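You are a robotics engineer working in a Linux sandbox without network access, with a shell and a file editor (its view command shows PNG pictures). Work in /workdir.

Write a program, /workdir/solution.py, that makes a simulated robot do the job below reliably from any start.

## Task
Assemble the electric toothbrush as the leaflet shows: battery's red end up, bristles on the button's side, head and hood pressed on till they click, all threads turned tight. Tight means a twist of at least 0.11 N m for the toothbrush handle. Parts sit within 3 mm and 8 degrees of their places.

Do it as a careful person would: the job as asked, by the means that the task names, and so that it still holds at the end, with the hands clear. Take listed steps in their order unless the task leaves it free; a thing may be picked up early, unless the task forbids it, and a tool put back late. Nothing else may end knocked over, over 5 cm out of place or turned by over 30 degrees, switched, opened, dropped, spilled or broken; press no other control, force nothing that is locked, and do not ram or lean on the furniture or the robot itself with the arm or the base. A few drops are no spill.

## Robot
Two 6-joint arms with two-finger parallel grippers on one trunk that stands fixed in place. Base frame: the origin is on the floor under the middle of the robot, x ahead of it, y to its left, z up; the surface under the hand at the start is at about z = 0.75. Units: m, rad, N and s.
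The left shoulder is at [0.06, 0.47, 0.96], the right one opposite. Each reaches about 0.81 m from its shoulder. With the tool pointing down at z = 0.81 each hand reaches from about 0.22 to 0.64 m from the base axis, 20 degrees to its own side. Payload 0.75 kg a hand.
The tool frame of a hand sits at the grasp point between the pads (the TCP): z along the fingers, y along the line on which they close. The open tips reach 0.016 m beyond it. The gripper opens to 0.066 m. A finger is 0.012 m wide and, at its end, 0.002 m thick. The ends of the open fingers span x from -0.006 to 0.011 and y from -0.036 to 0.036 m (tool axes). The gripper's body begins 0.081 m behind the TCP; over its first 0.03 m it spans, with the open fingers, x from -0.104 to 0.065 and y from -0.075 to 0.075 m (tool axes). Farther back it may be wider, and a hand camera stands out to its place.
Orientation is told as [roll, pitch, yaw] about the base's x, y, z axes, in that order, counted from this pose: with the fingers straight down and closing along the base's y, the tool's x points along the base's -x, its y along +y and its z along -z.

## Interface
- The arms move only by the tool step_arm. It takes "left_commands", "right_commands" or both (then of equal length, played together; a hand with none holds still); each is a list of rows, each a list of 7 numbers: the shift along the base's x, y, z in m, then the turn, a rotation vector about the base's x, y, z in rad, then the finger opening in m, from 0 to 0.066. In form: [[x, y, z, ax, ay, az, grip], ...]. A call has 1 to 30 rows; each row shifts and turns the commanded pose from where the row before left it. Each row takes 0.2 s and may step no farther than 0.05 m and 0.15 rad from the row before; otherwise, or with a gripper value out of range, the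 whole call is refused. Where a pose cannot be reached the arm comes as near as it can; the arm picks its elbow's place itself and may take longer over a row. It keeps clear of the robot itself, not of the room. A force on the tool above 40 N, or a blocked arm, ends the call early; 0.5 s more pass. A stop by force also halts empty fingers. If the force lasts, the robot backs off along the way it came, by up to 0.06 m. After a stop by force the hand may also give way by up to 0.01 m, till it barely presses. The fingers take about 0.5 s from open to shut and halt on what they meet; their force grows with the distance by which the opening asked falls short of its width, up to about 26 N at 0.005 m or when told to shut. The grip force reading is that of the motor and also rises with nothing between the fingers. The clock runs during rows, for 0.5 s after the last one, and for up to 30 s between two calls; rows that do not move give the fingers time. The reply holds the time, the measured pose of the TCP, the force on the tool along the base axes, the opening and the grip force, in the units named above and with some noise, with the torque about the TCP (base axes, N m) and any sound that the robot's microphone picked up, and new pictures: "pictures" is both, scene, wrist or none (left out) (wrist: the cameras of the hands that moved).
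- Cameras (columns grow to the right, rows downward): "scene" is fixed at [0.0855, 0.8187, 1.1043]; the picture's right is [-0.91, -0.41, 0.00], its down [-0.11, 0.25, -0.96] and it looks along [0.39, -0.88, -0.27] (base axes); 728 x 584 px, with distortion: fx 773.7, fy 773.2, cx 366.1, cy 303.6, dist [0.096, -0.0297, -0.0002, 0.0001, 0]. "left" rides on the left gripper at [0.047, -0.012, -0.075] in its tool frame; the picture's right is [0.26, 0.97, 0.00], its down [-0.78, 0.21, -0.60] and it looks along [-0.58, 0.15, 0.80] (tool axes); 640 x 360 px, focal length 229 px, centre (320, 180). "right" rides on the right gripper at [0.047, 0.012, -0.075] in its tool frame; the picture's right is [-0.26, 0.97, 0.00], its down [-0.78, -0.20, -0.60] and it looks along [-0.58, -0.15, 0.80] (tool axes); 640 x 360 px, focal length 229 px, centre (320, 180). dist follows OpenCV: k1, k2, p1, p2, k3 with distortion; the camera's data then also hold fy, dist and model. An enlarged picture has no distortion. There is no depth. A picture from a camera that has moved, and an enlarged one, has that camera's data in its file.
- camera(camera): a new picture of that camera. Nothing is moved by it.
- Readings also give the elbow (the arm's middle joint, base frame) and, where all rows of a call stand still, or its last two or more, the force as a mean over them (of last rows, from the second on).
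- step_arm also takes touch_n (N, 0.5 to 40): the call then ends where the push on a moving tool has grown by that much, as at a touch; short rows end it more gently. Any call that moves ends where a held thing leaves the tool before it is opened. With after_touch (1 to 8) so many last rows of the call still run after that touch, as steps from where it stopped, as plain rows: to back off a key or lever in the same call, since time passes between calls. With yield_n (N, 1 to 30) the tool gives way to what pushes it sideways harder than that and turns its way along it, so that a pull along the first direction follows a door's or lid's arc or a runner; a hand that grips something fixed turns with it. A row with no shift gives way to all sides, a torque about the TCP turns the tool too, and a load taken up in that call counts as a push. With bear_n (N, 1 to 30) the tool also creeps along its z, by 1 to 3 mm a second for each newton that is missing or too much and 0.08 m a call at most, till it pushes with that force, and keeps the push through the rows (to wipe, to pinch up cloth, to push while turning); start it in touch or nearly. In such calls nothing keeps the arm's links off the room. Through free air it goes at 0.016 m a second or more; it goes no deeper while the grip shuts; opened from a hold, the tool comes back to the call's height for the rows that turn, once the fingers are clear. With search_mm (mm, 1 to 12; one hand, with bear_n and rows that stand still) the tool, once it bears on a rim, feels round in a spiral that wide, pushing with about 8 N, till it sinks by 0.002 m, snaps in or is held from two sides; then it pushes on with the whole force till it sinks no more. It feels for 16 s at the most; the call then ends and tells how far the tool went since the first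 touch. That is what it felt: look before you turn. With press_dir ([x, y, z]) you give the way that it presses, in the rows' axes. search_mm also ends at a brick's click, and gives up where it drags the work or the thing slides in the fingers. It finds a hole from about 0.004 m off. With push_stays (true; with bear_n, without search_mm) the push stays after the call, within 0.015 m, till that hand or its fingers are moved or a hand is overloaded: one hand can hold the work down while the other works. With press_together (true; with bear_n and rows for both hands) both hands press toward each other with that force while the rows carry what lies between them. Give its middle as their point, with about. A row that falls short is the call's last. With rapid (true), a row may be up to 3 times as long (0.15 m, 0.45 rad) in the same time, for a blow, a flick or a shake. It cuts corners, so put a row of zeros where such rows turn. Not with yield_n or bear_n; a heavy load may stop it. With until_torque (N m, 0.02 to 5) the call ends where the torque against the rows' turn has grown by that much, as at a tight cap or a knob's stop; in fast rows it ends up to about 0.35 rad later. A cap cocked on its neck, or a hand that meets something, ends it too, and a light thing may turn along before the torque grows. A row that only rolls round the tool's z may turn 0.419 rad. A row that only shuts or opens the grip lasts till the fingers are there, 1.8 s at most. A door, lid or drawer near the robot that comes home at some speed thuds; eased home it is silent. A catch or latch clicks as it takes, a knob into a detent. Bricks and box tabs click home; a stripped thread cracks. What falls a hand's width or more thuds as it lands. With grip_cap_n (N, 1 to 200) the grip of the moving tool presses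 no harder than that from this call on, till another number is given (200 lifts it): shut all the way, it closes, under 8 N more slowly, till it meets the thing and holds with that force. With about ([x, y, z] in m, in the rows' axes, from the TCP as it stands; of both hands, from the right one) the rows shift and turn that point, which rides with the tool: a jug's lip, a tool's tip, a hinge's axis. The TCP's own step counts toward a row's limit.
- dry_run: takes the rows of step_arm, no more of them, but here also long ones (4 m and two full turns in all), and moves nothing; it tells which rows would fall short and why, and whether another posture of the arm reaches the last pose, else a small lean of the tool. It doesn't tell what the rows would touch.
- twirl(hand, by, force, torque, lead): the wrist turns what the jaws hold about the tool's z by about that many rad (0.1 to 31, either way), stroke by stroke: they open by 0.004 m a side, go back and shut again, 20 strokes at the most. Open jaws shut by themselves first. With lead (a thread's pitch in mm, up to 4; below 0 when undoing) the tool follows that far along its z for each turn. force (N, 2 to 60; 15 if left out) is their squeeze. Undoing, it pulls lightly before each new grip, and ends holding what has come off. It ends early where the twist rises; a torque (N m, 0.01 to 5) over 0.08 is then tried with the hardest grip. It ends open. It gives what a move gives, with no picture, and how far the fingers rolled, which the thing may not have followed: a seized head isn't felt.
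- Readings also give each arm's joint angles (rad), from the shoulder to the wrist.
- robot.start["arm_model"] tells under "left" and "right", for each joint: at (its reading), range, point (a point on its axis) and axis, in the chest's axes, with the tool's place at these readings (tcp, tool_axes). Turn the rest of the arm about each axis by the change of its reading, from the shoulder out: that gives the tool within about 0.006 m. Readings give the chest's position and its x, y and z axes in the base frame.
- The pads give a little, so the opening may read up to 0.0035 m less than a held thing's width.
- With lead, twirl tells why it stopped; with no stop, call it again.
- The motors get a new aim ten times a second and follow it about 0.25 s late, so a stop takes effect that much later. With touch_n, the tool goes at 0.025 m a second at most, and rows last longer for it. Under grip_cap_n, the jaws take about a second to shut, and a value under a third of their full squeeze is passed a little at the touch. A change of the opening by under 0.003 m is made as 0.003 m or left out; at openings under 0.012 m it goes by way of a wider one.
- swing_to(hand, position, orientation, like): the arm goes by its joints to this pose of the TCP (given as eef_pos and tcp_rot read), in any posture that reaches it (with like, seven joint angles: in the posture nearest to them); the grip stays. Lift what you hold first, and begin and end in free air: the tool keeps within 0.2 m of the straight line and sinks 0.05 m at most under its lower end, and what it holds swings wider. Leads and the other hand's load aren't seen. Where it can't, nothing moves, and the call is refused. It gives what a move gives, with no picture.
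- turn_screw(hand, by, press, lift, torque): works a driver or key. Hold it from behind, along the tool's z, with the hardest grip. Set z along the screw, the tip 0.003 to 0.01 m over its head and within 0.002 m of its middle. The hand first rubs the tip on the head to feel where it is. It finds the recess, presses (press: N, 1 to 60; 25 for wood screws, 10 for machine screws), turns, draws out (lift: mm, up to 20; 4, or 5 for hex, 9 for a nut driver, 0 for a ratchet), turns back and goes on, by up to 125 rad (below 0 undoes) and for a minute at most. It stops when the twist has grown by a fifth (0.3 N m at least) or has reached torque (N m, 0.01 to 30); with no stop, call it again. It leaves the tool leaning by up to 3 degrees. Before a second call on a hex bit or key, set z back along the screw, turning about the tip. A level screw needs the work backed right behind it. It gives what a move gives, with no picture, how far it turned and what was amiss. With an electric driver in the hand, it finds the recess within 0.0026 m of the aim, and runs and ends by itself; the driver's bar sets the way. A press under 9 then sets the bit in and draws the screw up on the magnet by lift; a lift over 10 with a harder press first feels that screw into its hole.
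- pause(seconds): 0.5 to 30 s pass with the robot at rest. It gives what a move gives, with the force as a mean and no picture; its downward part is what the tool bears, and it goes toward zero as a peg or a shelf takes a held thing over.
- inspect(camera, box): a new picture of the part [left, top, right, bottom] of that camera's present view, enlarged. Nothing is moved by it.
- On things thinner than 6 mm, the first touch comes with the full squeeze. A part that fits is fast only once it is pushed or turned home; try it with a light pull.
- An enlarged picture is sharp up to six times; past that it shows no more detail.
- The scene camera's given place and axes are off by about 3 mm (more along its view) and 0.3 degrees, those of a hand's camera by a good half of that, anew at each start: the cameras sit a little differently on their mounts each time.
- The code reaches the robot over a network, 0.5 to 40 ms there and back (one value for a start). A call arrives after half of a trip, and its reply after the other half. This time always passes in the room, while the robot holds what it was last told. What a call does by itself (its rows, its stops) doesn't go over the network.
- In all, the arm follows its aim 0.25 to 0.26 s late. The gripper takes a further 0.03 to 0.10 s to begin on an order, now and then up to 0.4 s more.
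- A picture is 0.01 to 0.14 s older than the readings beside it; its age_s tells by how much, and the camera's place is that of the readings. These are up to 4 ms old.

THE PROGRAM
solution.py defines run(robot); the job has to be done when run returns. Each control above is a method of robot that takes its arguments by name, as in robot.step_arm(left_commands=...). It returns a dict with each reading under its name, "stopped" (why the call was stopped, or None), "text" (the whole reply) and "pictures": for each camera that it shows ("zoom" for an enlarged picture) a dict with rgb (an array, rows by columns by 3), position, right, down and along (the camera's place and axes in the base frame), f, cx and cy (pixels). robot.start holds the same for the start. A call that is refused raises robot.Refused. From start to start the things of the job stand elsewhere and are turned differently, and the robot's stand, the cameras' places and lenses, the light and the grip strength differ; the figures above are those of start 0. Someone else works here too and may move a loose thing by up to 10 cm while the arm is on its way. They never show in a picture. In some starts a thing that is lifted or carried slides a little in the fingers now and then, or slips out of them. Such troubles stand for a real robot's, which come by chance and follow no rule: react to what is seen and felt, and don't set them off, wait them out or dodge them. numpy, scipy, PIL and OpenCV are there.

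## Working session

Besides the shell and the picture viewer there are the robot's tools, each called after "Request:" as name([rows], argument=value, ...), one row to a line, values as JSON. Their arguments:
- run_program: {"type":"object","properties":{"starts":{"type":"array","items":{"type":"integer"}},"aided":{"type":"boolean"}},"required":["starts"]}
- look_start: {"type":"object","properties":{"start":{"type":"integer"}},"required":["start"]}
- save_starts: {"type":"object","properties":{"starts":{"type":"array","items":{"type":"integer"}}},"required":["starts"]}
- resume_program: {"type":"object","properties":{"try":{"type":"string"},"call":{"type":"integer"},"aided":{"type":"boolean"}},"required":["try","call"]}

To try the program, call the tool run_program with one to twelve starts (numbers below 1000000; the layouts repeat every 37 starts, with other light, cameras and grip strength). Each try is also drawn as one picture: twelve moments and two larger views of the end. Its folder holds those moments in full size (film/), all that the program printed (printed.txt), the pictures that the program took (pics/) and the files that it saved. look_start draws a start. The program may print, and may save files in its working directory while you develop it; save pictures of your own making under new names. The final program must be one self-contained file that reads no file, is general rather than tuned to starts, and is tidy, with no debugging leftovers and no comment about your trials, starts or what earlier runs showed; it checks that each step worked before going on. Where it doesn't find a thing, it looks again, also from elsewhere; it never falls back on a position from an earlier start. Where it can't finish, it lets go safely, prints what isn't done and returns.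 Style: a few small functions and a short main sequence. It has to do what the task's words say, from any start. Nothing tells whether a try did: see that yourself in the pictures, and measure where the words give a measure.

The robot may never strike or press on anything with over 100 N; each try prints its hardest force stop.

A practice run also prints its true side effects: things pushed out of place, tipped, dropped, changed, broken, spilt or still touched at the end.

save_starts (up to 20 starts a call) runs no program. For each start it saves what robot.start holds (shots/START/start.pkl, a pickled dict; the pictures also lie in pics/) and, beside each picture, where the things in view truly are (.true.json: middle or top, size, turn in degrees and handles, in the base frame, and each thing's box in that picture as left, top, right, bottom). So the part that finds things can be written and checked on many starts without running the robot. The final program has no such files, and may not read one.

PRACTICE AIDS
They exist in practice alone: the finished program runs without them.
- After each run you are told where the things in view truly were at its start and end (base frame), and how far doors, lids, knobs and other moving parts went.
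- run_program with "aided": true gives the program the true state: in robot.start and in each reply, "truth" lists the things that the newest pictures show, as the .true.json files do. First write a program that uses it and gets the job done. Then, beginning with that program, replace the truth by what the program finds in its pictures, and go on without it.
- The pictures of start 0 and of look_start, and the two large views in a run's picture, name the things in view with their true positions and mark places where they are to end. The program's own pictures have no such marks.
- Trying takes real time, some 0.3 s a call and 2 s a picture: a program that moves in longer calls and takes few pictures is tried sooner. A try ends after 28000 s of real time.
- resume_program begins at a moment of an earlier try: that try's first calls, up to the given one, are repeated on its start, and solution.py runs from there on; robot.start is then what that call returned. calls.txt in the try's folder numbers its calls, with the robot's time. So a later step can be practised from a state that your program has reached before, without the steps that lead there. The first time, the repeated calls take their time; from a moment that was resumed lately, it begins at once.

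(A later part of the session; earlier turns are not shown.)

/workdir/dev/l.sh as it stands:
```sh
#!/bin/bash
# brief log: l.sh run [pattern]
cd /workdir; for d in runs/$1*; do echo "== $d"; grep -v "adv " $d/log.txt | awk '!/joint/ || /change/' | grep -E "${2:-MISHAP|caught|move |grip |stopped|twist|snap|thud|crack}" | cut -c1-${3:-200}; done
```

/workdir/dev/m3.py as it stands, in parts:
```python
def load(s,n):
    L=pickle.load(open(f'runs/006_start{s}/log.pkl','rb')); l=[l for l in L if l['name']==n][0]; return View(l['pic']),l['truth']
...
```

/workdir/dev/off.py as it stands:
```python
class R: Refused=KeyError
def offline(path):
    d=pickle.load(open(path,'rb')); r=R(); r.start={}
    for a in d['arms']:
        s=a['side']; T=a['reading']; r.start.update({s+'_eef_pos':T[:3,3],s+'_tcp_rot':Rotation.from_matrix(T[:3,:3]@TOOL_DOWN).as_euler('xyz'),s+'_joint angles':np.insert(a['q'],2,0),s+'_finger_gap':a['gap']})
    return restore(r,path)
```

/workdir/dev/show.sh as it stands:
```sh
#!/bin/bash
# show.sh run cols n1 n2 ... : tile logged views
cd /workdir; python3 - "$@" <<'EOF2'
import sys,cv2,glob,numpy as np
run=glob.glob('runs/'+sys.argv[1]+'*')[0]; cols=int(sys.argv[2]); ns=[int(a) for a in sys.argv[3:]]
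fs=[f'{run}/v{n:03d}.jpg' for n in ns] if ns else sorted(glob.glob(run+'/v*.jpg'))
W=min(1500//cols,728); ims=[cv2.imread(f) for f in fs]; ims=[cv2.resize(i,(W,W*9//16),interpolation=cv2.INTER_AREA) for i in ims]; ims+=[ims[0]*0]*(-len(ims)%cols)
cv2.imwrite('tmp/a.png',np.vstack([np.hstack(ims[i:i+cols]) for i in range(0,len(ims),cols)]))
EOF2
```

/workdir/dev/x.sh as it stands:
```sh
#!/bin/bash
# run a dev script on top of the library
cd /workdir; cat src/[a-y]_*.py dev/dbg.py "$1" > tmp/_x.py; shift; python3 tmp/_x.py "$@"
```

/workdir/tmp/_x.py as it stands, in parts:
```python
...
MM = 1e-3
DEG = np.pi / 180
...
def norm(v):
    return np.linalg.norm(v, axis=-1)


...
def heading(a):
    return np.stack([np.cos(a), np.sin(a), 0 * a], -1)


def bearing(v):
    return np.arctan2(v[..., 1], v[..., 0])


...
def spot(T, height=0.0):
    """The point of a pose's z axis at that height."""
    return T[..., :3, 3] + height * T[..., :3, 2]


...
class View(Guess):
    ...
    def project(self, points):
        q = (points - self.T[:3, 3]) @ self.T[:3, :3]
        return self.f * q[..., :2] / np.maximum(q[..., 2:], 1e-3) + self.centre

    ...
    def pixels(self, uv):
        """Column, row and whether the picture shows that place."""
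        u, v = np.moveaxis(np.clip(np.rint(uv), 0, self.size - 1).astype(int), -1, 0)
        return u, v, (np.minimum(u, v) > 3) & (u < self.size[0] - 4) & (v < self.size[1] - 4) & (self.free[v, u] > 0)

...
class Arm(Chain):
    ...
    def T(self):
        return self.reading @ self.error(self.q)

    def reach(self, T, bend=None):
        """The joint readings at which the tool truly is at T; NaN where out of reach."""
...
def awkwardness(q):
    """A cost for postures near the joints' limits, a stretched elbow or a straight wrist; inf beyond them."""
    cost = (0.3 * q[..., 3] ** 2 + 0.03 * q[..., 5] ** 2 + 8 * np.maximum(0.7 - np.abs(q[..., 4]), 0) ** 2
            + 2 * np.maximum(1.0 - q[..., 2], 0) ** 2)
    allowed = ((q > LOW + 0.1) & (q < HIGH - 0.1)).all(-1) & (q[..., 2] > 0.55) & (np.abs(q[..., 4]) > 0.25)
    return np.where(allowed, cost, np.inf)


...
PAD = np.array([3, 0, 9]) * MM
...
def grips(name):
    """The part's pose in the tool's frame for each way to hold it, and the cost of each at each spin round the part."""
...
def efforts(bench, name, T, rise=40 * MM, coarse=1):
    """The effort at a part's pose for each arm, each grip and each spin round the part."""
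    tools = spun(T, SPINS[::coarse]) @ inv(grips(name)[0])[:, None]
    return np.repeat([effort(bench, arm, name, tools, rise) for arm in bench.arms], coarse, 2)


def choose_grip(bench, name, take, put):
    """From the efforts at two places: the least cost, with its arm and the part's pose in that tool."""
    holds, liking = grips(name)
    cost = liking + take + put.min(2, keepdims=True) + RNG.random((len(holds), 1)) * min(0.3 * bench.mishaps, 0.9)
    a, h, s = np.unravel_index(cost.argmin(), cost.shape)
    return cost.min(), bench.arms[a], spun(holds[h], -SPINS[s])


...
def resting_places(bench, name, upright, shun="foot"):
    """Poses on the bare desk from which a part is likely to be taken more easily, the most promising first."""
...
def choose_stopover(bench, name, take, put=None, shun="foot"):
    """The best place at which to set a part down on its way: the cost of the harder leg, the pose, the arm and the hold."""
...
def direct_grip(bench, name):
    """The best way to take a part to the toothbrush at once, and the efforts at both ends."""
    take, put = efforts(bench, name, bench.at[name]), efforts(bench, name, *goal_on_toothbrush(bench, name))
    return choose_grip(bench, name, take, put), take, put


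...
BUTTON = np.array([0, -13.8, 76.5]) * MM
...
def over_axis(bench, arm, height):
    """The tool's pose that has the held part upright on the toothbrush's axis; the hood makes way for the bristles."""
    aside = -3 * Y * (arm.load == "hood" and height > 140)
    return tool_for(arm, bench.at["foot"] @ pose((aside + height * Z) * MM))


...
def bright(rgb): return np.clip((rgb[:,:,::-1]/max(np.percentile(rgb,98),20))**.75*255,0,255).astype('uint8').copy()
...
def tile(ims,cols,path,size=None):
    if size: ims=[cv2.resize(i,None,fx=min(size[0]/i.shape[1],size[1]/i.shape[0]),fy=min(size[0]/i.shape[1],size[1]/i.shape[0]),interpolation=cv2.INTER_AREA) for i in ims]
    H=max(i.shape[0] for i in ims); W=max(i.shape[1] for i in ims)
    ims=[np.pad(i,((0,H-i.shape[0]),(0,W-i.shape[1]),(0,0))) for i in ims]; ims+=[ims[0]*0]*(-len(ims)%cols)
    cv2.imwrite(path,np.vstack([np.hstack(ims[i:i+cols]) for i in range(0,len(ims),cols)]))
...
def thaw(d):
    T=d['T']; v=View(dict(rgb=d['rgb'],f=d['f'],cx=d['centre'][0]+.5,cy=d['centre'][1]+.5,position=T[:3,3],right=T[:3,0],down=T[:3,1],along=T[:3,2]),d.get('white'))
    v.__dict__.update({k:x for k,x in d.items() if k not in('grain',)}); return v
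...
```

Request:
run_program(starts=[1016,1017,1018,1019,1020,1021], aided=true)

```text
start 1016: the program ran to its end; ended at 774 s after 578 calls; force stops 0; side effects: none; picture: runs/055_start1016/film.png
truly, at the start (base frame, m): toothbrush foot middle [0.316, -0.012, 0.768], turned -75.0 degrees; toothbrush battery middle [0.274, 0.223, 0.783], turned -94.0 degrees; colour ring middle [0.333, -0.103, 0.77], turned -83.0 degrees; toothbrush handle middle [0.36, 0.116, 0.763], turned 123.0 degrees; brush head middle [0.339, -0.163, 0.79], turned -83.0 degrees; toothbrush hood middle [0.263, -0.278, 0.762], turned -45.0 degrees; toothbrush leaflet middle [0.515, -0.01, 0.883], turned -90.0 degrees; battery board middle [0.291, 0.15, 0.767], turned -108.0 degrees; brush head board middle [0.34, -0.163, 0.762], turned -83.0 degrees; hand soap pump middle [0.676, -0.186, 0.937], slid to -0.0 (shut 0.0, open 0.013); leather pouch middle [0.703, 0.098, 0.789]; crumpled tissue middle [0.572, 0.319, 0.757], its own corners [[0.505, 0.332, 0.76], [0.558, 0.255, 0.758], [0.638, 0.299, 0.756], [0.603, 0.386, 0.755]], 74% lying open; hand soap bottle middle [0.684, -0.193, 0.828], turned -132.0 degrees
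truly, at the end (base frame, m): toothbrush foot middle [0.316, -0.018, 0.768], turned 146.0 degrees; colour ring middle [0.315, -0.018, 0.861], turned -81.0 degrees; toothbrush handle middle [0.316, -0.018, 0.828], turned 99.0 degrees; brush head middle [0.338, -0.163, 0.79], turned -83.0 degrees; toothbrush hood middle [0.263, -0.278, 0.762], turned -45.0 degrees; toothbrush leaflet middle [0.515, -0.01, 0.883], turned -90.0 degrees; brush head board middle [0.339, -0.163, 0.762], turned -83.0 degrees; battery board middle [0.291, 0.15, 0.767], turned -108.0 degrees; leather pouch middle [0.703, 0.098, 0.789]; crumpled tissue middle [0.572, 0.319, 0.757], its own corners [[0.505, 0.332, 0.76], [0.558, 0.255, 0.758], [0.638, 0.299, 0.756], [0.603, 0.386, 0.755]], 74% lying open
truly, parts that move: hand soap pump slides from 0 (shut) to 13 (open) mm: -0 at the start, -0 to -0 on the way, -0 at the end; laptop lid turns from 0 (shut) to 135 (open) degrees: -0 at the start, -0 to -0 on the way, -0 at the end; sprayer button slides from 0 (shut) to 4 (open) mm: -0 at the start, -0 to -0 on the way, -0 at the end
0@0 1@56 2@57 3@112 4@186 5@268 6@344 7@410 Mishap: the button is not to be seen
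Mishap: the button is not to be seen
EXC Stop('enough') [('run', 2338), ('<lambda>', 2409), ('steps', 2404), ('persevere', 2246), ('TRACE', 2396)]

start 1017: the program ran to its end; ended at 904 s after 760 calls; force stops 0; side effects: none; picture: runs/055_start1017/film.png
truly, at the start (base frame, m): toothbrush foot middle [0.504, 0.071, 0.768], turned -114.0 degrees; toothbrush battery middle [0.508, 0.175, 0.775], turned 46.0 degrees; colour ring middle [0.493, -0.062, 0.77], turned -98.0 degrees; toothbrush handle middle [0.459, 0.257, 0.771], turned -44.0 degrees; brush head middle [0.483, -0.121, 0.79], turned -98.0 degrees; toothbrush hood middle [0.358, -0.166, 0.762], turned -18.0 degrees; battery board middle [0.436, 0.284, 0.767], turned -94.0 degrees; toothbrush leaflet middle [0.665, 0.09, 0.883], turned -90.0 degrees; right desk drawer middle [0.49, 0.097, 0.649], slid to 0.0 (shut 0.0, open 0.35); brush head board middle [0.484, -0.121, 0.762], turned -98.0 degrees
truly, at the end (base frame, m): toothbrush foot middle [0.43, 0.105, 0.768], turned 10.0 degrees; colour ring middle [0.43, 0.105, 0.861], turned -38.0 degrees; toothbrush handle middle [0.43, 0.105, 0.828], turned -30.0 degrees; brush head middle [0.429, 0.104, 0.897], turned -31.0 degrees; toothbrush hood middle [0.43, 0.105, 0.892], turned -93.0 degrees; battery board middle [0.436, 0.284, 0.767], turned -94.0 degrees
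truly, parts that move: right desk drawer slides from 0 (shut) to 350 (open) mm: 0 at the start, 0 to 0 on the way, 0 at the end; hand soap pump slides from 0 (shut) to 13 (open) mm: -0 at the start, -0 to -0 on the way, -0 at the end; laptop lid turns from 0 (shut) to 135 (open) degrees: -0 at the start, -0 to -0 on the way, -0 at the end
0@0 1@54 2@91 3@163 4@226 5@305 Mishap: the toothbrush is not to be seen in the hand
6@473 7@543 8@660 DONE

start 1018: the program ran to its end; ended at 446 s after 287 calls; force stops 0; side effects: none; picture: runs/055_start1018/film.png
truly, at the start (base frame, m): toothbrush foot middle [0.41, 0.112, 0.768], turned -100.0 degrees; toothbrush battery middle [0.327, 0.304, 0.783], turned -7.0 degrees; colour ring middle [0.338, 0.025, 0.77], turned -99.0 degrees; toothbrush handle middle [0.445, 0.196, 0.763], turned -18.0 degrees; brush head middle [0.328, -0.035, 0.79], turned -99.0 degrees; toothbrush hood middle [0.36, -0.041, 0.77], turned 131.0 degrees; brush head board middle [0.329, -0.035, 0.762], turned -99.0 degrees; toothbrush leaflet middle [0.556, 0.135, 0.883], turned -91.0 degrees; battery board middle [0.36, 0.317, 0.767], turned -81.0 degrees; hand soap pump middle [0.726, -0.036, 0.937], slid to -0.0 (shut 0.0, open 0.013); hand soap bottle collar middle [0.734, -0.043, 0.836], turned -132.0 degrees; hand soap bottle middle [0.734, -0.043, 0.828], turned -132.0 degrees
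truly, at the end (base frame, m): toothbrush foot middle [0.323, 0.14, 0.768], turned -104.0 degrees; toothbrush battery middle [0.323, 0.14, 0.781], turned -8.0 degrees; colour ring middle [0.338, 0.025, 0.77], turned -99.0 degrees; toothbrush handle middle [0.361, 0.142, 0.763], turned -174.0 degrees; brush head middle [0.328, -0.035, 0.79], turned -99.0 degrees; toothbrush hood middle [0.36, -0.041, 0.77], turned 131.0 degrees; brush head board middle [0.329, -0.035, 0.762], turned -99.0 degrees; toothbrush leaflet middle [0.558, 0.135, 0.883], turned -91.0 degrees; battery board middle [0.36, 0.317, 0.767], turned -81.0 degrees; saline bottle middle [0.727, 0.085, 0.787], turned -90.0 degrees; cooling lotion bottle middle [0.733, 0.051, 0.788], turned -82.0 degrees; hand soap pump middle [0.726, -0.036, 0.937], slid to -0.0 (shut 0.0, open 0.013); hand soap bottle collar middle [0.734, -0.043, 0.836], turned -132.0 degrees; hand soap bottle middle [0.734, -0.043, 0.828], turned -132.0 degrees
truly, parts that move: hand soap pump slides from 0 (shut) to 13 (open) mm: -0 at the start, -0 to -0 on the way, -0 at the end; right desk drawer slides from 0 (shut) to 350 (open) mm: 0 at the start, 0 to 0 on the way, 0 at the end
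0@0 1@65 2@103 3@158 Mishap: the handle is not to be seen in the hand
Mishap: the handle is not to be seen in the hand
EXC Stop('enough') [('run', 2338), ('<lambda>', 2409), ('steps', 2404), ('persevere', 2246), ('TRACE', 2396)]

start 1019: the program ran to its end; ended at 787 s after 679 calls; force stops 0; side effects: none; picture: runs/055_start1019/film.png
truly, at the start (base frame, m): toothbrush foot middle [0.49, 0.025, 0.768], turned -77.0 degrees; toothbrush battery middle [0.435, 0.12, 0.761], turned 168.0 degrees; colour ring middle [0.449, -0.1, 0.77], turned -113.0 degrees; toothbrush handle middle [0.341, 0.102, 0.763], turned 74.0 degrees; brush head middle [0.425, -0.155, 0.79], turned -113.0 degrees; toothbrush hood middle [0.549, -0.123, 0.762], turned -171.0 degrees; brush head board middle [0.425, -0.155, 0.762], turned -113.0 degrees; battery board middle [0.421, 0.215, 0.767], turned -97.0 degrees; toothbrush leaflet middle [0.665, 0.04, 0.883], turned -90.0 degrees; right desk drawer middle [0.49, 0.047, 0.649], slid to 0.0 (shut 0.0, open 0.35)
truly, at the end (base frame, m): toothbrush foot middle [0.376, -0.037, 0.768], turned -99.0 degrees; toothbrush battery middle [0.376, -0.037, 0.781], turned -124.0 degrees; colour ring middle [0.376, -0.037, 0.861], turned 46.0 degrees; toothbrush handle middle [0.376, -0.037, 0.828], turned -37.0 degrees; brush head middle [0.376, -0.038, 0.897], turned -37.0 degrees; toothbrush hood middle [0.376, -0.037, 0.892], turned -157.0 degrees; battery board middle [0.422, 0.215, 0.767], turned -96.0 degrees; brush head board middle [0.426, -0.157, 0.762], turned -113.0 degrees
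truly, parts that move: right desk drawer slides from 0 (shut) to 350 (open) mm: 0 at the start, 0 to 0 on the way, 0 at the end; hand soap pump slides from 0 (shut) to 13 (open) mm: -0 at the start, -0 to -0 on the way, -0 at the end; laptop lid turns from 0 (shut) to 135 (open) degrees: -0 at the start, -0 to -0 on the way, -0 at the end
0@0 1@53 2@89 3@195 4@260 5@344 6@421 7@479 8@573 DONE

start 1020: the program ran to its end; ended at 734 s after 646 calls; force stops 0; side effects: none; picture: runs/055_start1020/film.png
truly, at the start (base frame, m): toothbrush foot middle [0.396, 0.036, 0.768], turned -98.0 degrees; toothbrush battery middle [0.356, 0.233, 0.783], turned 168.0 degrees; colour ring middle [0.342, -0.065, 0.77], turned -83.0 degrees; brush head middle [0.349, -0.124, 0.79], turned -83.0 degrees; toothbrush hood middle [0.383, -0.122, 0.77], turned -10.0 degrees; battery board middle [0.372, 0.168, 0.767], turned -87.0 degrees; brush head board middle [0.35, -0.124, 0.762], turned -83.0 degrees; toothbrush leaflet middle [0.548, 0.02, 0.883], turned -93.0 degrees; hand soap bottle middle [0.734, -0.143, 0.828], turned -132.0 degrees
truly, at the end (base frame, m): toothbrush foot middle [0.391, 0.036, 0.768], turned 145.0 degrees; colour ring middle [0.391, 0.036, 0.861], turned -8.0 degrees; toothbrush handle middle [0.391, 0.036, 0.828], turned -29.0 degrees; brush head middle [0.391, 0.035, 0.897], turned -29.0 degrees; toothbrush hood middle [0.391, 0.036, 0.892], turned -120.0 degrees; battery board middle [0.372, 0.168, 0.767], turned -87.0 degrees; brush head board middle [0.349, -0.124, 0.762], turned -83.0 degrees
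truly, parts that move: right desk drawer slides from 0 (shut) to 350 (open) mm: 0 at the start, 0 to 0 on the way, 0 at the end; laptop lid turns from 0 (shut) to 135 (open) degrees: -0 at the start, -0 to -0 on the way, -0 at the end; hand soap pump slides from 0 (shut) to 13 (open) mm: -0 at the start, -0 to -0 on the way, -0 at the end
0@0 1@56 2@57 3@125 4@210 5@292 6@360 7@425 8@509 DONE

start 1021: the program ran to its end; ended at 917 s after 776 calls; force stops 0; side effects: tb hood is still touched; picture: runs/055_start1021/film.png
truly, at the start (base frame, m): toothbrush foot middle [0.492, 0.171, 0.768], turned -116.0 degrees; toothbrush battery middle [0.45, 0.31, 0.783], turned 53.0 degrees; colour ring middle [0.461, 0.076, 0.77], turned -88.0 degrees; toothbrush handle middle [0.458, 0.369, 0.771], turned 18.0 degrees; brush head middle [0.463, 0.016, 0.79], turned -88.0 degrees; toothbrush hood middle [0.57, -0.047, 0.762], turned -135.0 degrees; brush head board middle [0.463, 0.016, 0.762], turned -88.0 degrees; battery board middle [0.475, 0.307, 0.767], turned -88.0 degrees; toothbrush leaflet middle [0.655, 0.193, 0.883], turned -92.0 degrees
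truly, at the end (base frame, m): toothbrush foot middle [0.486, 0.174, 0.768], turned -54.0 degrees; colour ring middle [0.486, 0.174, 0.861], turned 133.0 degrees; toothbrush handle middle [0.486, 0.174, 0.828], turned -126.0 degrees; brush head middle [0.486, 0.175, 0.897], turned -125.0 degrees; toothbrush hood middle [0.325, -0.365, 1.112], turned 157.0 degrees; battery board middle [0.475, 0.306, 0.767], turned -88.0 degrees
truly, parts that move: right desk drawer slides from 0 (shut) to 350 (open) mm: 0 at the start, 0 to 0 on the way, 0 at the end; laptop lid turns from 0 (shut) to 135 (open) degrees: -0 at the start, -0 to -0 on the way, -0 at the end
0@0 1@60 2@61 3@130 4@199 5@281 6@358 7@427 8@542 Mishap: the hood does not go on
Mishap: the right arm stopped: out of reach
EXC Stop('enough') [('run', 2338), ('<lambda>', 2409), ('steps', 2404), ('persevere', 2246), ('TRACE', 2396)]
```

```bash
cd /workdir; dev/l.sh 055_start1016 "button|MISHAP|sight foot|twisted|TRUTH (putting the ring|mishap)" 220 | tail -48
```

```text
- twisted  F=[0.5,1.2,16.4] z=104.6
- twisted  F=[-2.5,-4.3,18.0] z=103.2
- twisted  F=[0.5,1.7,19.9] z=102.7
38 sight foot [0.57]
41 sight foot [0.6]
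   TRUTH putting the ring on foot[316,-18,768]y146t0 battery[316,-18,781]y110t0 ring[315,-18,861]y-81t0 handle[316,-18,828]y99t0 head[338,-163,790]y-83t0 hood[263,-278,762]y-45t90
54 sight foot [0.6]
- button  count=0.0 width=0.0 at=0.0 off=133.4
55 sight foot [0.53]
- button  count=0.0 width=0.0 at=0.0 off=-165.0
56 sight foot [0.56]
- button  count=44.0 width=8.0 at=-15.1 off=58.1
57 sight foot [0.57]
- button  count=0.0 width=0.0 at=0.0 off=-104.8
58 sight foot [0.56]
- button  count=397.0 width=41.0 at=4.8 off=21.5
59 sight foot [0.57]
- button  count=232.0 width=29.0 at=19.0 off=-48.5
   MISHAP @432 Mishap('the button is not to be seen') fit_part:2157 fetch:2127 face_button:2115 turn_button:2090
   TRUTH mishap foot[316,-18,768]y146t0 battery[316,-18,781]y110t0 ring[315,-18,861]y-81t0 handle[316,-18,828]y99t0 head[338,-163,790]y-83t0 hood[263,-278,762]y-45t90
69 sight foot [0.62]
- button  count=0.0 width=0.0 at=0.0 off=136.8
70 sight foot [0.55]
- button  count=0.0 width=0.0 at=0.0 off=-167.0
71 sight foot [0.54]
- button  count=35.0 width=6.0 at=-18.3 off=58.5
72 sight foot [0.56]
- button  count=0.0 width=0.0 at=0.0 off=-106.6
73 sight foot [0.56]
- button  count=361.0 width=41.0 at=4.8 off=21.4
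74 sight foot [0.58]
- button  count=226.0 width=31.0 at=18.5 off=-47.3
   MISHAP @508 Mishap('the button is not to be seen') fit_part:2157 fetch:2127 face_button:2115 turn_button:2090
   TRUTH mishap foot[316,-18,768]y146t0 ring[315,-18,861]y-81t0 handle[316,-18,828]y99t0 head[338,-163,790]y-83t0 hood[263,-278,762]y-45t90
80 sight foot [0.61]
- button  count=0.0 width=0.0 at=0.0 off=135.0
81 sight foot [0.54]
- button  count=0.0 width=0.0 at=0.0 off=-167.6
82 sight foot [0.53]
- button  count=37.0 width=6.0 at=-18.4 off=59.1
83 sight foot [0.57]
- button  count=0.0 width=0.0 at=0.0 off=-106.1
84 sight foot [0.55]
- button  count=380.0 width=41.0 at=4.6 off=22.7
85 sight foot [0.58]
- button  count=236.0 width=29.0 at=18.7 off=-48.6
   MISHAP @577 Mishap('the button is not to be seen') fit_part:2157 fetch:2127 face_button:2115 turn_button:2090
   TRUTH mishap foot[316,-18,768]y146t0 ring[315,-18,861]y-81t0 handle[316,-18,828]y99t0 head[338,-163,790]y-83t0 hood[263,-278,762]y-45t90
```

```bash
cd /workdir && cat > dev/t34.py <<'EOF'
ims=[]
for n in (56,58,59,73):
    d,B=pickle.load(open(f'runs/055_start1016/v{n:03d}.pkl','rb')); v=thaw(d); base=spot(B[0][0])
    sides = bearing(v.T[:3, 3] - base) + np.arange(-62, 63) * DEG
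    points = base + norm(BUTTON[:2]) * heading(sides)[:, None] + Z * (BUTTON[2] + np.arange(-12, 13)[:, None] * MM)
    u,w,seen=v.pixels(v.project(points)); red=v.tone[w,u,1]/v.tone[w,u,0]
    print(n,np.percentile(red[:,6:-6],[2,10,25,50,75]),v.white,seen.mean())
    im=bright(v.rgb); c=v.project(base+Z*.07); im=cv2.getRectSubPix(im,(250,250),tuple(map(float,c)))
    un=cv2.resize(bright(v.rgb)[w,u].transpose(1,0,2)[::-1],(250,125)); r=cv2.resize(np.clip(128+red.T[::-1]*500,0,255).astype('uint8'),(250,125))
    ims+=[im,np.vstack([un,np.dstack([r]*3)])]
tile(ims,4,'tmp/a.png')
EOF
dev/x.sh dev/t34.py; grep -h "button" runs/05[2-5]*/log.txt | awk '{split($3,a,"="); if (a[2]>300) printf "%s %s | ", $3,$4}' | sed 's/count=//g; s/width=//g; s/\.0//g'
```

```text
56 [-0.081  0.016  0.023  0.032  0.038] 139.0 1.0
58 [-0.254 -0.196 -0.068  0.018  0.029] 139.0 1.0
59 [-0.225 -0.15   0.006  0.012  0.015] 139.0 1.0
73 [-0.237 -0.183 -0.044  0.017  0.027] 145.0 1.0
339 32 | 449 42 | 515 43 | 338 43 | 522 43 | 528 45 | 524 44 | 337 44 | 341 28 | 524 44 | 523 45 | 529 45 | 496 42 | 516 43 | 489 42 | 487 43 | 506 42 | 505 44 | 514 42 | 497 41 | 504 44 | 530 44 | 513 43 | 528 44 | 530 44 | 539 45 | 337 28 | 535 44 | 523 44 | 543 45 | 466 44 | 539 45 | 542 44 | 540 45 | 540 44 | 537 45 | 536 45 | 551 46 | 397 41 | 361 41 | 380 41 | 396 32 | 530 43 | 455 38 | 491 44 | 502 42 | 480 44 | 518 43 | 433 36 | 531 44 | 530 45 | 417 45 | 526 43 | 538 44 | 539 45 | 436 42 | 521 44 | 336 42 | 530 44 | 532 44 | 534 45 | 352 29 | 544 44 | 528 45 | 543 46 | 534 44 | 536 44 | 535 44 | 
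```

View /workdir/tmp/a.png

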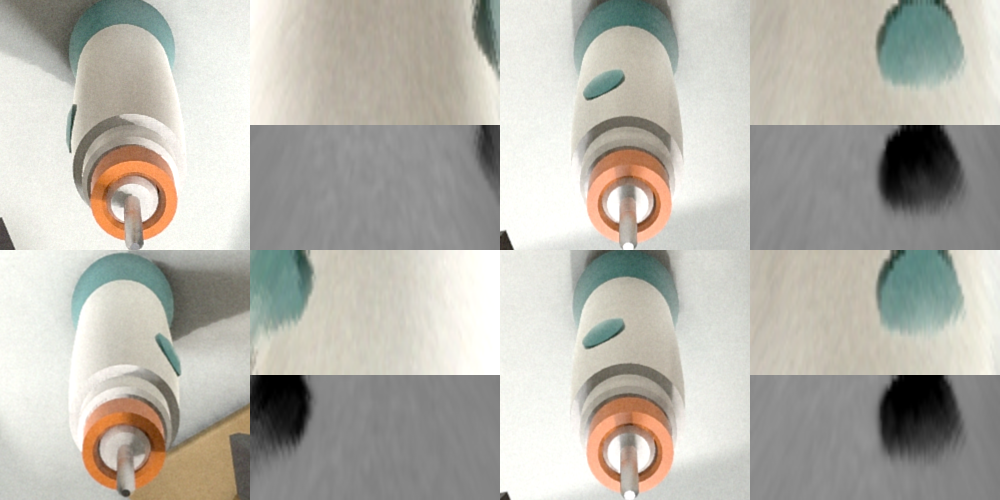

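```bash
cd /workdir && awk '/s3 @/{f=1} f' runs/055_start1018/log.txt | grep -v "adv \|drop" | cut -c1-210 | head -50; grep -c . runs/055_start1018/log.txt; grep "find handle\|sight handle\| AT " runs/055_start1018/log.txt | head -12
```

```text
   [s3 @158 t=151 538MB]
- grip handle cost=1.8 tilt=55.0 left=1.0 take=0.12
27 sight handle [0.39, 0.39, 0.39]
- grasp handle miss=[1.2,0.7,0.2] turn=[-0.27,0.03,0.3]
- gap handle gap=25.9 force=32.0
   [handle_held @172 t=154 538MB]
- refused left q=[0.9,0.5,1.8,-0.6,0.7,-0.4] to=[0.9,0.1,2.4,-0.6,-0.3,0.4]
28 load handle 0.33 change=[0.5,-1.4,-0.9,-1.9,-0.4,-0.1]
   [handle_brought @179 t=156 538MB]
29 joint handle [0.24, 0.57]
30 joint handle [0.24, 0.57] change=[-0.1,0.2,-0.4,-1.5,-1.0,0.0] off=[2.0,-3.9,90.8] tilt=[-1.9,4.7] spin=22.5
31 load handle 0.34 change=[0.08,-0.14,-0.06,-0.55,-0.4,0.02]
32 joint handle [0.25, 0.59]
33 joint handle [0.25, 0.59] change=[0.0,-0.0,0.0,-1.1,-0.7,0.0] off=[2.4,-3.4,91.2] tilt=[-2.0,4.8] spin=22.6
34 load handle 0.33 change=[0.06,-0.05,-0.05,-0.43,-0.36,0.02]
   MISHAP @185 Mishap('the handle is not to be seen in the hand') fit_part:2161 thread_on:1893 hover:1869 measure:1840
   TRUTH mishap foot[317,130,768]y-104t0 battery[317,129,781]y-14t0 ring[338,25,770]y-99t0 handle[318,125,860]y61t176 head[328,-35,790]y-99t0 hood[360,-41,770]y131t90
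   [m186 @186 t=161 538MB]
- refused left q=[0.9,0.2,2.4,-0.5,-0.5,0.3] to=[0.5,-0.2,2.0,-0.2,0.8,0.3]
- landmark leaflet 0.45 at=[560.5,142.9,750.5]
- landmark boards [0.53, 0.55] at=[[362.6,325.9,750.1],[333.3,-27.5,749.6]]
- landmark foot 0.42 at=[320.5,137.5,750.2]
- find ring 0.59 at=[342.9,31.8,769.4] axis=[0.0,-0.0,1.0]
- find head 0.59 at=[333.4,-27.5,789.7] axis=[0.0,-0.0,1.0]
- find head 0.32 at=[562.4,606.7,761.2] axis=[-1.0,-0.05,0.02]
- find head 0.31 at=[558.8,600.9,758.6] axis=[0.99,0.06,-0.12]
- find head 0.27 at=[505.5,-194.4,757.5] axis=[-1.0,0.09,0.04]
- find head 0.24 at=[555.6,595.0,759.0] axis=[0.37,-0.92,0.13]
- find head 0.22 at=[286.6,486.5,759.9] axis=[-0.04,-0.99,-0.11]
- find head 0.22 at=[366.5,246.2,759.2] axis=[0.99,0.14,-0.06]
- find head 0.21 at=[530.8,-193.4,752.4] axis=[0.99,0.14,-0.06]
- find head 0.19 at=[384.3,247.8,758.0] axis=[-1.0,0.03,0.01]
- find hood 0.49 at=[364.2,-34.1,768.5] axis=[0.76,0.65,-0.01]
- find hood 0.36 at=[563.9,606.5,766.8] axis=[0.94,0.33,-0.05]
- find hood 0.36 at=[363.7,-34.5,768.4] axis=[-0.76,-0.65,0.01]
- find hood 0.31 at=[568.0,597.7,762.1] axis=[-0.89,-0.43,0.15]
- find hood 0.28 at=[566.7,464.0,762.8] axis=[0.65,0.74,-0.2]
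- find hood 0.26 at=[526.3,425.0,763.7] axis=[0.76,0.63,0.17]
- find hood 0.23 at=[561.4,463.2,762.3] axis=[-0.61,-0.79,0.1]
- find hood 0.23 at=[523.4,424.2,763.1] axis=[-0.71,-0.66,-0.25]
- find hood 0.21 at=[546.2,603.6,792.1] axis=[-0.0,0.0,1.0]
35 sight ring [0.61]
- respin  [0.51, 0.43] by=0.0
36 sight head [0.51]
37 sight hood [0.54]
38 ends hood [0.54, 0.48]
39 sight hood [0.48]
40 ends hood [0.53, 0.46]
41 load handle 0.34 change=[-0.4,-0.7,1.9,0.6,0.9,-0.0]
   [handle_brought @224 t=212 628MB]
217
- find handle 0.39 at=[439.4,172.0,764.6] axis=[-0.34,-0.94,0.06]
- find handle 0.22 at=[349.8,-46.9,770.4] axis=[-0.72,-0.69,-0.04]
- find handle 0.21 at=[460.0,264.7,766.1] axis=[0.12,0.99,0.06]
2 sight handle [0.38, 0.39, 0.37]
3 sight handle [0.36, 0.34, 0.35]
4 sight handle [0.1, 0.1, 0.1]
5 sight handle [0.11, 0.12, 0.11]
6 sight handle [0.14, 0.16, 0.17]
7 sight handle [0.15, 0.15, 0.15]
   AT {'foot': [415, 120, 768], 'ring': [343, 32, 770], 'battery': [331, 313, 784], 'handle': [438, 173, 770], 'head': [333, -29, 790], 'hood': [364, -34, 770]}
27 sight handle [0.39, 0.39, 0.39]
55 sight handle [0.14, 0.14, 0.14]
```

```bash
cd /workdir && dev/show.sh 055_start1018 3 2 3 27 28 29 30
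```

```text
(no output)
```

View /workdir/tmp/a.png

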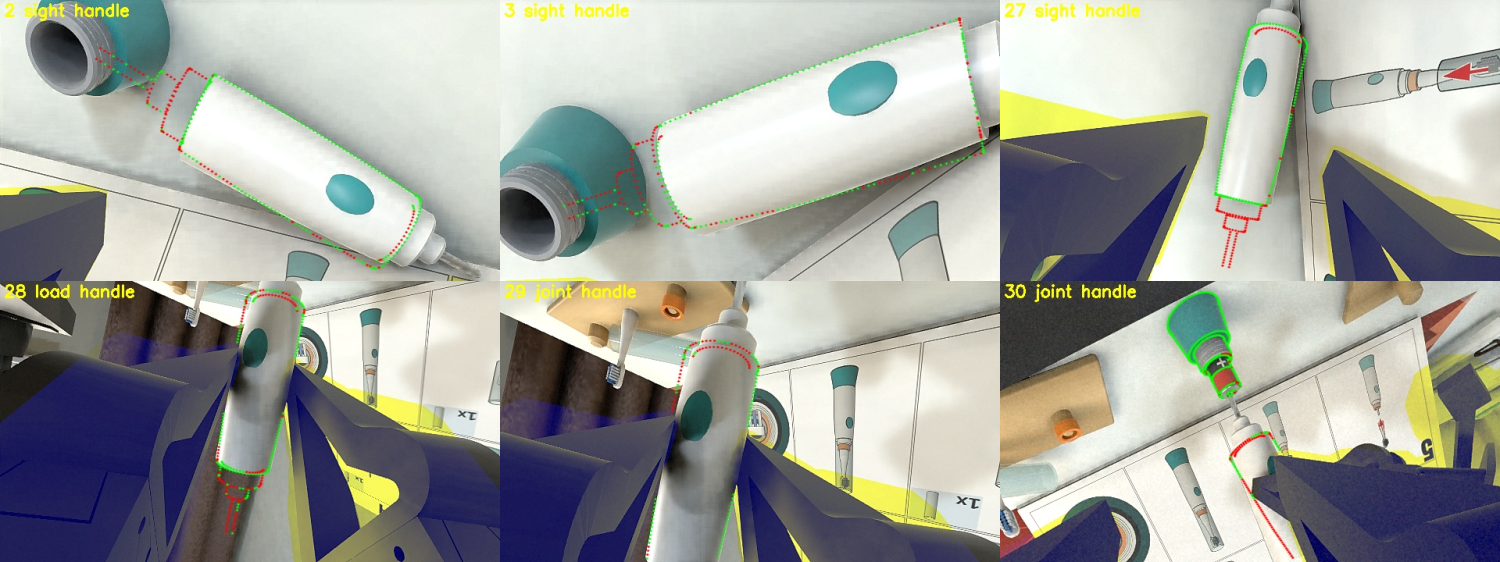

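```bash
cd /workdir && grep "hood" runs/055_start1021/log.txt | head -24 | grep -v TRUTH | cut -c1-140; awk '/s8 @/{f=1} f' runs/055_start1021/log.txt | grep -v "drop\|find \|landmark" | awk '!/joint/ || /change/' | sed 's/change=[^ ]* //' | cut -c1-230 | head -75
```

```text
- find hood 0.53 at=[572.2,-49.0,761.1] axis=[0.69,-0.72,0.02]
- find hood 0.5 at=[571.6,-48.3,761.0] axis=[-0.69,0.72,-0.01]
- find hood 0.43 at=[448.5,366.7,769.3] axis=[-0.95,-0.33,0.02]
- find hood 0.42 at=[449.8,367.1,769.8] axis=[0.95,0.33,0.01]
- find hood 0.27 at=[518.5,-30.7,759.9] axis=[-0.01,1.0,-0.04]
- find hood 0.2 at=[464.9,389.8,757.2] axis=[-0.97,-0.2,-0.11]
4 sight hood [0.56]
- drop hood -0.43
5 ends hood [0.59, 0.57]
- drop hood -0.62
6 sight hood [0.66]
- drop hood -0.19
7 ends hood [0.63, 0.6]
- drop hood -0.47
8 sight hood [0.65]
- drop hood 0.07
9 ends hood [0.63, 0.59]
- drop hood -0.21
   AT {'foot': [494, 171, 768], 'ring': [461, 76, 770], 'battery': [452, 310, 783], 'handle': [460, 369, 772], 'head': [464, 16, 790], 'hood
   [s8 @542 t=199 517MB]
- grip hood cost=6.8 tilt=80.0 left=0.0 take=0.97
- grip hood cost=6.8 tilt=80.0 left=0.0 take=0.97
75 sight hood [0.61]
   adv 7.7/1.9 5.1/0.9 2.2/0.8 0.5/0.3
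   adv 6.7/0.1 3.3/0.3 1.1/0.6 -0.4/0.9
- grasp hood miss=[-0.91,0.33,0.06] turn=[-0.1,-0.46,-0.51]
- gap hood gap=22.4 force=32.2
   [hood_held @556 t=211 517MB]
- refused right q=[0.8,0.8,1.1,-0.7,0.5,-0.5] to=[0.9,0.9,0.7,-1.8,-0.3,1.7]
76 load hood 0.63 change=[0.01,-0.75,-0.53,-0.12,0.13,0.02]
   [hood_brought @567 t=213 517MB]
78 joint hood [0.66, 0.75] off=[-1.1,2.0,213.3] tilt=[0.24,0.34] spin=127.6
   adv 3.8/1.0 2.6/0.2 0.1/0.2
   adv 5.6/0.5 5.4/0.4 2.4/0.3 -0.4/0.3
80 joint hood [0.61, 0.74] off=[-5.3,4.6,182.4] tilt=[0.31,0.23] spin=127.6
   adv 5.7/2.1 5.6/3.1 1.5/0.8 -0.7/0.6
   adv 6.3/0.4 3.4/0.1 1.5/0.5 -2.5/0.3
82 joint hood [0.49, 0.73] off=[-9.8,2.6,177.5] tilt=[1.7,2.5] spin=127.6
   adv 2.1/1.7 -1.1/2.0
   adv 6.5/1.1 5.8/0.6 6.1/0.7 3.4/0.5 0.8/1.0 -1.7/0.9
84 joint hood [0.48, 0.74] off=[-2.3,-0.1,187.3] tilt=[0.09,-0.25] spin=127.1
   adv 5.0/1.2 0.7/0.4 0.5/0.2
   adv 6.0/0.5 6.5/1.1 3.9/0.6 3.0/0.4 -3.1/1.2
86 joint hood [0.45, 0.74] off=[-2.4,-0.2,185.3] tilt=[0.05,0.43] spin=126.4
   adv 2.6/1.6 1.1/0.4 0.8/0.5 -1.0/0.7
   adv 5.3/0.3 3.5/0.3 3.3/1.4 2.2/1.0 -1.2/0.3
   adv 34.8/0.6 34.6/0.4 32.8/0.1 29.2/0.4 25.4/0.7 21.7/0.7 22.2/1.0 19.2/1.3 17.7/0.6 17.4/0.6 13.1/0.8 13.0/0.9 13.0/1.1 13.0/1.2 12.8/1.4
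88 joint hood [0.49, 0.7] off=[1.4,7.1,163.8] tilt=[-0.7,-2.2] spin=125.7
- caught hood at=163.3 amiss=[7.3,2.4]
90 joint hood [0.47, 0.73] off=[-0.1,7.0,192.5] tilt=[-0.2,-1.6] spin=125.8
   adv 6.0/3.0 3.0/0.5 1.0/0.4 1.4/0.3 -0.2/0.1
   adv 4.3/0.4 2.0/0.4 -0.1/0.3
92 joint hood [0.5, 0.72] off=[-1.9,2.1,190.9] tilt=[0.13,0.12] spin=125.0
   adv 38.1/0.3 37.5/0.6 34.7/1.0 30.3/0.2 29.1/0.3 26.9/0.5 24.4/0.2 18.9/0.1 18.2/0.1 17.9/0.1 17.8/0.4 17.3/1.9
94 joint hood [0.55, 0.72] off=[-2.0,3.9,170.9] tilt=[0.84,-0.07] spin=124.8
- caught hood at=170.0 amiss=[4.4,0.8]
96 joint hood [0.62, 0.73] off=[-2.9,4.2,196.8] tilt=[0.89,-0.09] spin=124.8
   adv 5.5/2.5 4.5/0.5 1.5/0.5 -0.3/0.4
   adv 5.5/1.0 2.7/0.3 -1.0/0.3
98 joint hood [0.68, 0.73] off=[-1.8,1.4,189.0] tilt=[0.07,0.31] spin=124.1
   adv 35.5/0.4 35.3/0.7 33.3/0.3 30.4/0.6 27.6/0.3 26.0/0.1 26.0/0.4 26.1/0.9 25.7/2.1
100 joint hood [0.67, 0.73] off=[-3.0,3.0,176.7] tilt=[0.58,-0.22] spin=124.1
- caught hood at=175.5 amiss=[4.2,0.5]
102 joint hood [0.68, 0.73] off=[-2.1,1.3,190.7] tilt=[0.78,0.32] spin=123.9
   adv 46.4/0.9 47.8/0.2
104 joint hood [0.67, 0.72] off=[-1.6,1.9,197.2] tilt=[0.75,0.36] spin=124.0
   adv 52.5/2.1 51.8/0.5
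106 joint hood [0.66, 0.73] off=[-1.5,2.1,201.8] tilt=[0.73,0.4] spin=124.0
   adv 55.8/1.3 57.3/1.5 57.4/1.4 55.6/1.4 55.6/0.7 56.5/0.5 58.0/1.7
108 joint hood [0.66, 0.72] off=[-3.5,1.2,207.6] tilt=[0.9,0.45] spin=123.9
- caught hood at=206.5 amiss=[3.7,0.8]
110 joint hood [0.67, 0.73] off=[-2.4,0.5,199.7] tilt=[0.61,0.26] spin=123.6
   adv 7.7/1.8 4.7/0.7 2.1/0.3 -1.4/0.7
   adv 0.8/0.7 0.6/0.6
112 joint hood [0.68, 0.73] off=[-2.3,1.5,190.1] tilt=[0.35,0.23] spin=123.2
   adv 40.3/0.3 36.6/0.7 35.7/0.9 33.5/1.0 29.5/0.8 27.5/1.1 26.1/1.4 26.0/1.6 26.0/1.3 26.1/0.7 26.1/0.8 25.9/1.5 25.7/1.4
114 joint hood [0.66, 0.71] off=[-3.5,2.9,176.5] tilt=[0.36,-0.78] spin=123.7
- caught hood at=175.4 amiss=[4.5,0.9]
   MISHAP @739 Mishap('the hood does not go on') fit_part:2161 thread_on:1904
   TRUTH mishap foot[486,174,768]y-54t0 battery[487,174,781]y102t0 ring[486,174,861]y133t0 handle[486,174,828]y-126t0 head[486,175,897]y-125t0 hood[493,166,986]y-135t1
   [m740 @740 t=276 517MB]
- refused right q=[1.0,0.9,0.9,-1.4,-0.2,1.4] to=[0.6,0.1,1.4,-0.5,0.9,0.7]
   MISHAP @749 Halt('the right arm stopped: out of reach') travel:994 swing:751 steer:759 follow:765 _act2:2365 act:723
   TRUTH mishap foot[486,174,768]y-54t0 battery[487,174,781]y102t0 ring[486,174,861]y133t0 handle[486,174,828]y-126t0 head[486,175,897]y-125t0 hood[494,160,1026]y-136t2
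   [m750 @750 t=278 517MB]
- refused right q=[0.9,0.8,0.9,-1.4,-0.2,1.3] to=[0.6,0.1,1.4,-0.5,0.9,0.7]
   MISHAP @775 Mishap('there is no place to put the hood down') recover:2229 unload:1731
   TRUTH mishap foot[486,174,768]y-54t0 battery[487,174,781]y102t0 ring[486,174,861]y133t0 handle[486,174,828]y-126t0 head[486,175,897]y-125t0 hood[325,-365,1112]y157t69
   [m776 @776 t=318 562MB]
```

```bash
cd /workdir && dev/show.sh 055_start1021 3 77 78 88 94 99 100 ; cat > dev/t35.py <<'EOF'
import os; os.chdir('/workdir/tmp')
b=offline('/workdir/runs/055_start1021/keep_hood_brought.pkl')
for a in b.arms: print(a.side,a.q,a.load,awkwardness(a.q), a.sag)
a=b.arms[1]; print(a.hold, spot(b.at['foot']), norm((spot(b.at['foot'])-a.shoulder)[:2]))
print([ (a.reach(over_axis(b,a,h))).round(2).tolist() for h in (210,189,150,100)])
EOF
cat dev/off.py > tmp/_t.py; echo >> tmp/_t.py; cat dev/t35.py >> tmp/_t.py; dev/x.sh tmp/_t.py; grep "site\|grip \|move " runs/055_start1021/log.txt | cut -c1-150
```

```text
left [ 0.358  0.234  2.663 -0.431 -1.084 -1.009] None 0.08627072999999999 [-0.001 -0.014 -0.003 -0.003 -0.008  0.002]
right [ 0.934  0.944  0.763 -1.81  -0.305  1.714] hood 2.4315018799999994 [-0.001 -0.018 -0.015  0.    -0.001  0.003]
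[[-0.06  -0.148 -0.987  0.052]
 [-0.924  0.381 -0.001 -0.   ]
 [ 0.377  0.912 -0.16   0.019]
 [ 0.     0.     0.     1.   ]] [0.49  0.173 0.749] 0.7732724916227969
[[0.94, 0.96, 0.75, -1.8, -0.3, 1.71], [0.94, 0.97, 0.79, -1.63, -0.3, 1.53], [0.94, 1.02, 0.82, -1.35, -0.31, 1.24], [0.93, 1.11, 0.83, -1.12, -0.35, 0.99]]
- site  here=[0.49,0.17,0.75] cost=0.77 best=[0.45,0.17,0.75] there=0.66
- grip battery cost=1.1 tilt=-0.0 left=1.0 take=0.0
- grip handle cost=1.1 tilt=70.0 left=1.0 take=0.05
- footgrip  miss=[-0.7,-0.1,1.3] gap=32.0
- grip ring cost=1.3 tilt=20.0 left=1.0 take=0.12
- grip head cost=0.97 tilt=20.0 left=1.0 take=0.01
- grip hood cost=6.8 tilt=80.0 left=0.0 take=0.97
- grip hood cost=6.8 tilt=80.0 left=0.0 take=0.97
```

View /workdir/tmp/a.png

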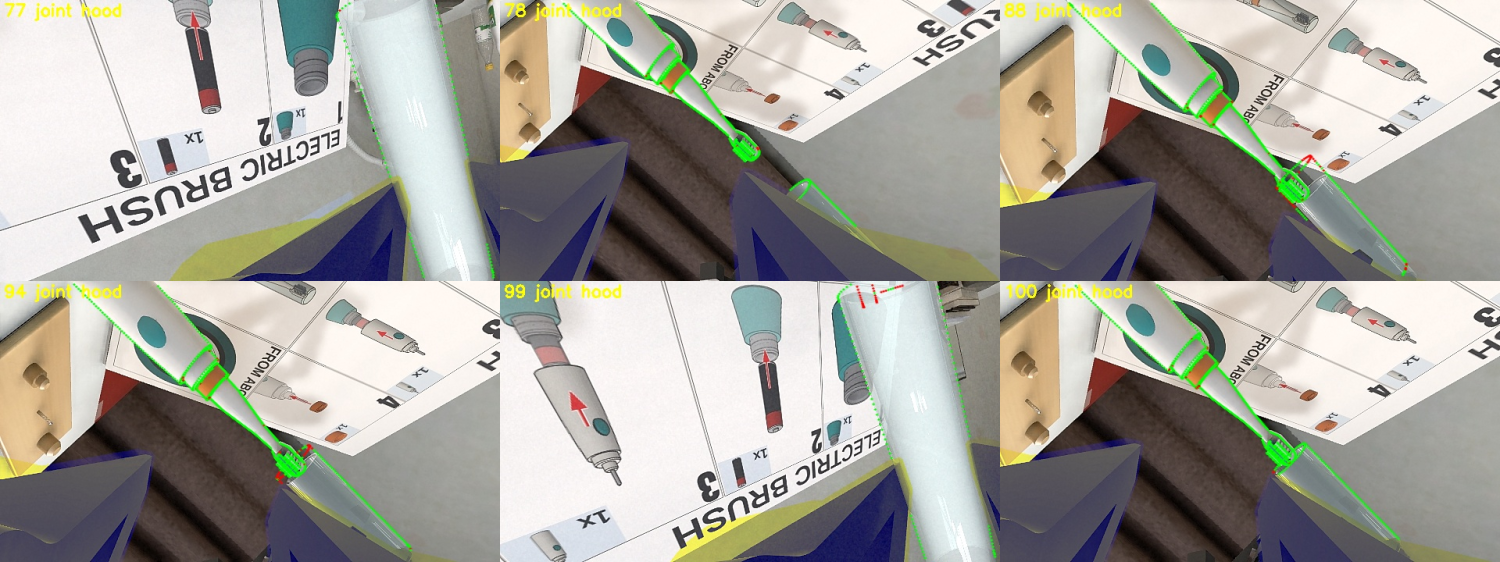

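```bash
cd /workdir && cat > dev/o.sh <<'EOF'
#!/bin/bash
cd /workdir; (cat dev/off.py; echo; echo "import os; os.chdir('/workdir/tmp')"; cat "$1") > tmp/_t.py; shift; dev/x.sh tmp/_t.py "$@" | sed 's/np.float64//g'
EOF
chmod +x dev/o.sh; cat > dev/t35.py <<'EOF'
b=offline('/workdir/runs/055_start1021/keep_s8.pkl'); name='hood'
(cost,arm,hold),take,put=direct_grip(b,name); holds,lik=grips(name)
desc=lambda H:(round(np.arctan2(-H[0,2],-H[2,2])/DEG), round(float((PAD-spot(H))@H[:3,2]*1e3)))
print(b.at['hood'][:3,2], 'take',[(a,desc(holds[h]),round(take[a,h].min(),1)) for a in(0,1) for h in range(len(holds)) if take[a,h].min()<3][::3])
print('put L',sorted({desc(holds[h]) for h in range(len(holds)) if put[0,h].min()<1.5}))
t=time.time()
for k,T in zip(range(40),resting_places(b,name,False)):
    bt=efforts(b,name,T,coarse=4); f=choose_grip(b,name,take,bt); o=choose_grip(b,name,bt,put)
    if k%3==0: print(k,(spot(T,.042)*1e3).round(),round(bearing(T[:3,2])/DEG),round(f[0],1),round(o[0],1),bt.min((1,2)).round(1))
print(time.time()-t); print(choose_stopover(b,name,take,put)[:2],time.time()-t)
EOF
dev/o.sh dev/t35.py
```

```text
[-0.7    0.714 -0.004] take [(1, (90, 38), (1.0))]
put L [(-90, 50), (-90, 64), (-70, 21), (-70, 22), (-70, 23), (-70, 29), (-70, 30), (-70, 31), (-70, 37), (-70, 38), (-70, 39), (-70, 49), (-70, 50), (-70, 51), (-70, 63), (-70, 64), (-70, 65), (-55, 20), (-55, 22), (-55, 24), (-55, 28), (-55, 30), (-55, 32), (-55, 36), (-55, 38), (-55, 40), (-55, 48), (-55, 50), (-55, 52), (-55, 62), (-55, 64), (-55, 66), (-45, 19), (-45, 22), (-45, 24), (-45, 27), (-45, 30), (-45, 32), (-45, 35), (-45, 38), (-45, 40), (-45, 47), (-45, 50), (-45, 52), (-45, 61), (-45, 64), (-45, 66), (-30, 22), (-30, 25), (-30, 30), (-30, 33), (-30, 35), (-30, 38), (-30, 41), (-30, 47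), (-30, 50), (-30, 53), (-30, 61), (-30, 64), (-30, 67), (0, 38), (0, 41), (0, 46), (0, 50), (0, 53), (0, 60), (0, 64), (0, 67), (20, 38), (20, 41), (20, 46), (20, 50), (20, 53), (20, 60), (20, 64), (20, 67), (35, 22), (35, 24), (35, 30), (35, 32), (35, 35), (35, 38), (35, 40), (35, 47), (35, 50), (35, 52), (35, 61), (35, 64), (35, 66), (45, 19), (45, 22), (45, 24), (45, 27), (45, 30), (45, 32), (45, 35), (45, 38), (45, 40), (45, 47), (45, 50), (45, 52), (45, 61), (45, 64), (45, 66), (55, 20), (55, 22), (55, 24), (55, 28), (55, 30), (55, 32), (55, 36), (55, 38), (55, 40), (55, 48), (55, 50), (55, 52), (55, 62), (55, 64), (55, 66), (62, 20), (62, 22), (62, 23), (62, 28), (62, 30), (62, 31), (62, 36), (62, 38), (62, 39), (62, 48), (62, 50), (62, 51), (62, 62), (62, 64), (62, 65), (70, 21), (70, 22), (70, 23), (70, 29), (70, 30), (70, 31), (70, 37), (70, 38), (70, 39), (70, 49), (70, 50), (70, 51), (70, 63), (70, 64), (70, 65), (80, 21), (80, 22), (80, 23), (80, 29), (80, 30), (80, 31), (80, 37), (80, 38), (80, 39), (80, 49), (80, 50), (80, 51), (80, 63), (80, 64), (80, 65), (90, 22), (90, 30), (90, 38), (90, 50), (90, 64), (105, 29), (105, 30), (105, 31), (105, 37), (105, 38), (105, 39), (105, 49), (105, 50), (105, 51), (105, 63), (105, 64), (105, 65)]
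0 [596. -67. 762.] 180 inf inf [inf 0.6]
3 [542. 335. 762.] 90 inf inf [inf inf]
6 [531.  65. 762.] -90 inf inf [inf inf]
9 [540. 285. 762.] 90 inf inf [inf inf]
12 [533. 115. 762.] 90 inf inf [inf inf]
15 [538. 235. 762.] -90 inf inf [inf inf]
18 [446. 179. 762.] -120 inf 2.7 [0.3 inf]
21 [535. 165. 762.] -90 inf inf [inf inf]
4.762869119644165
(inf, None) 9.433303117752075
```

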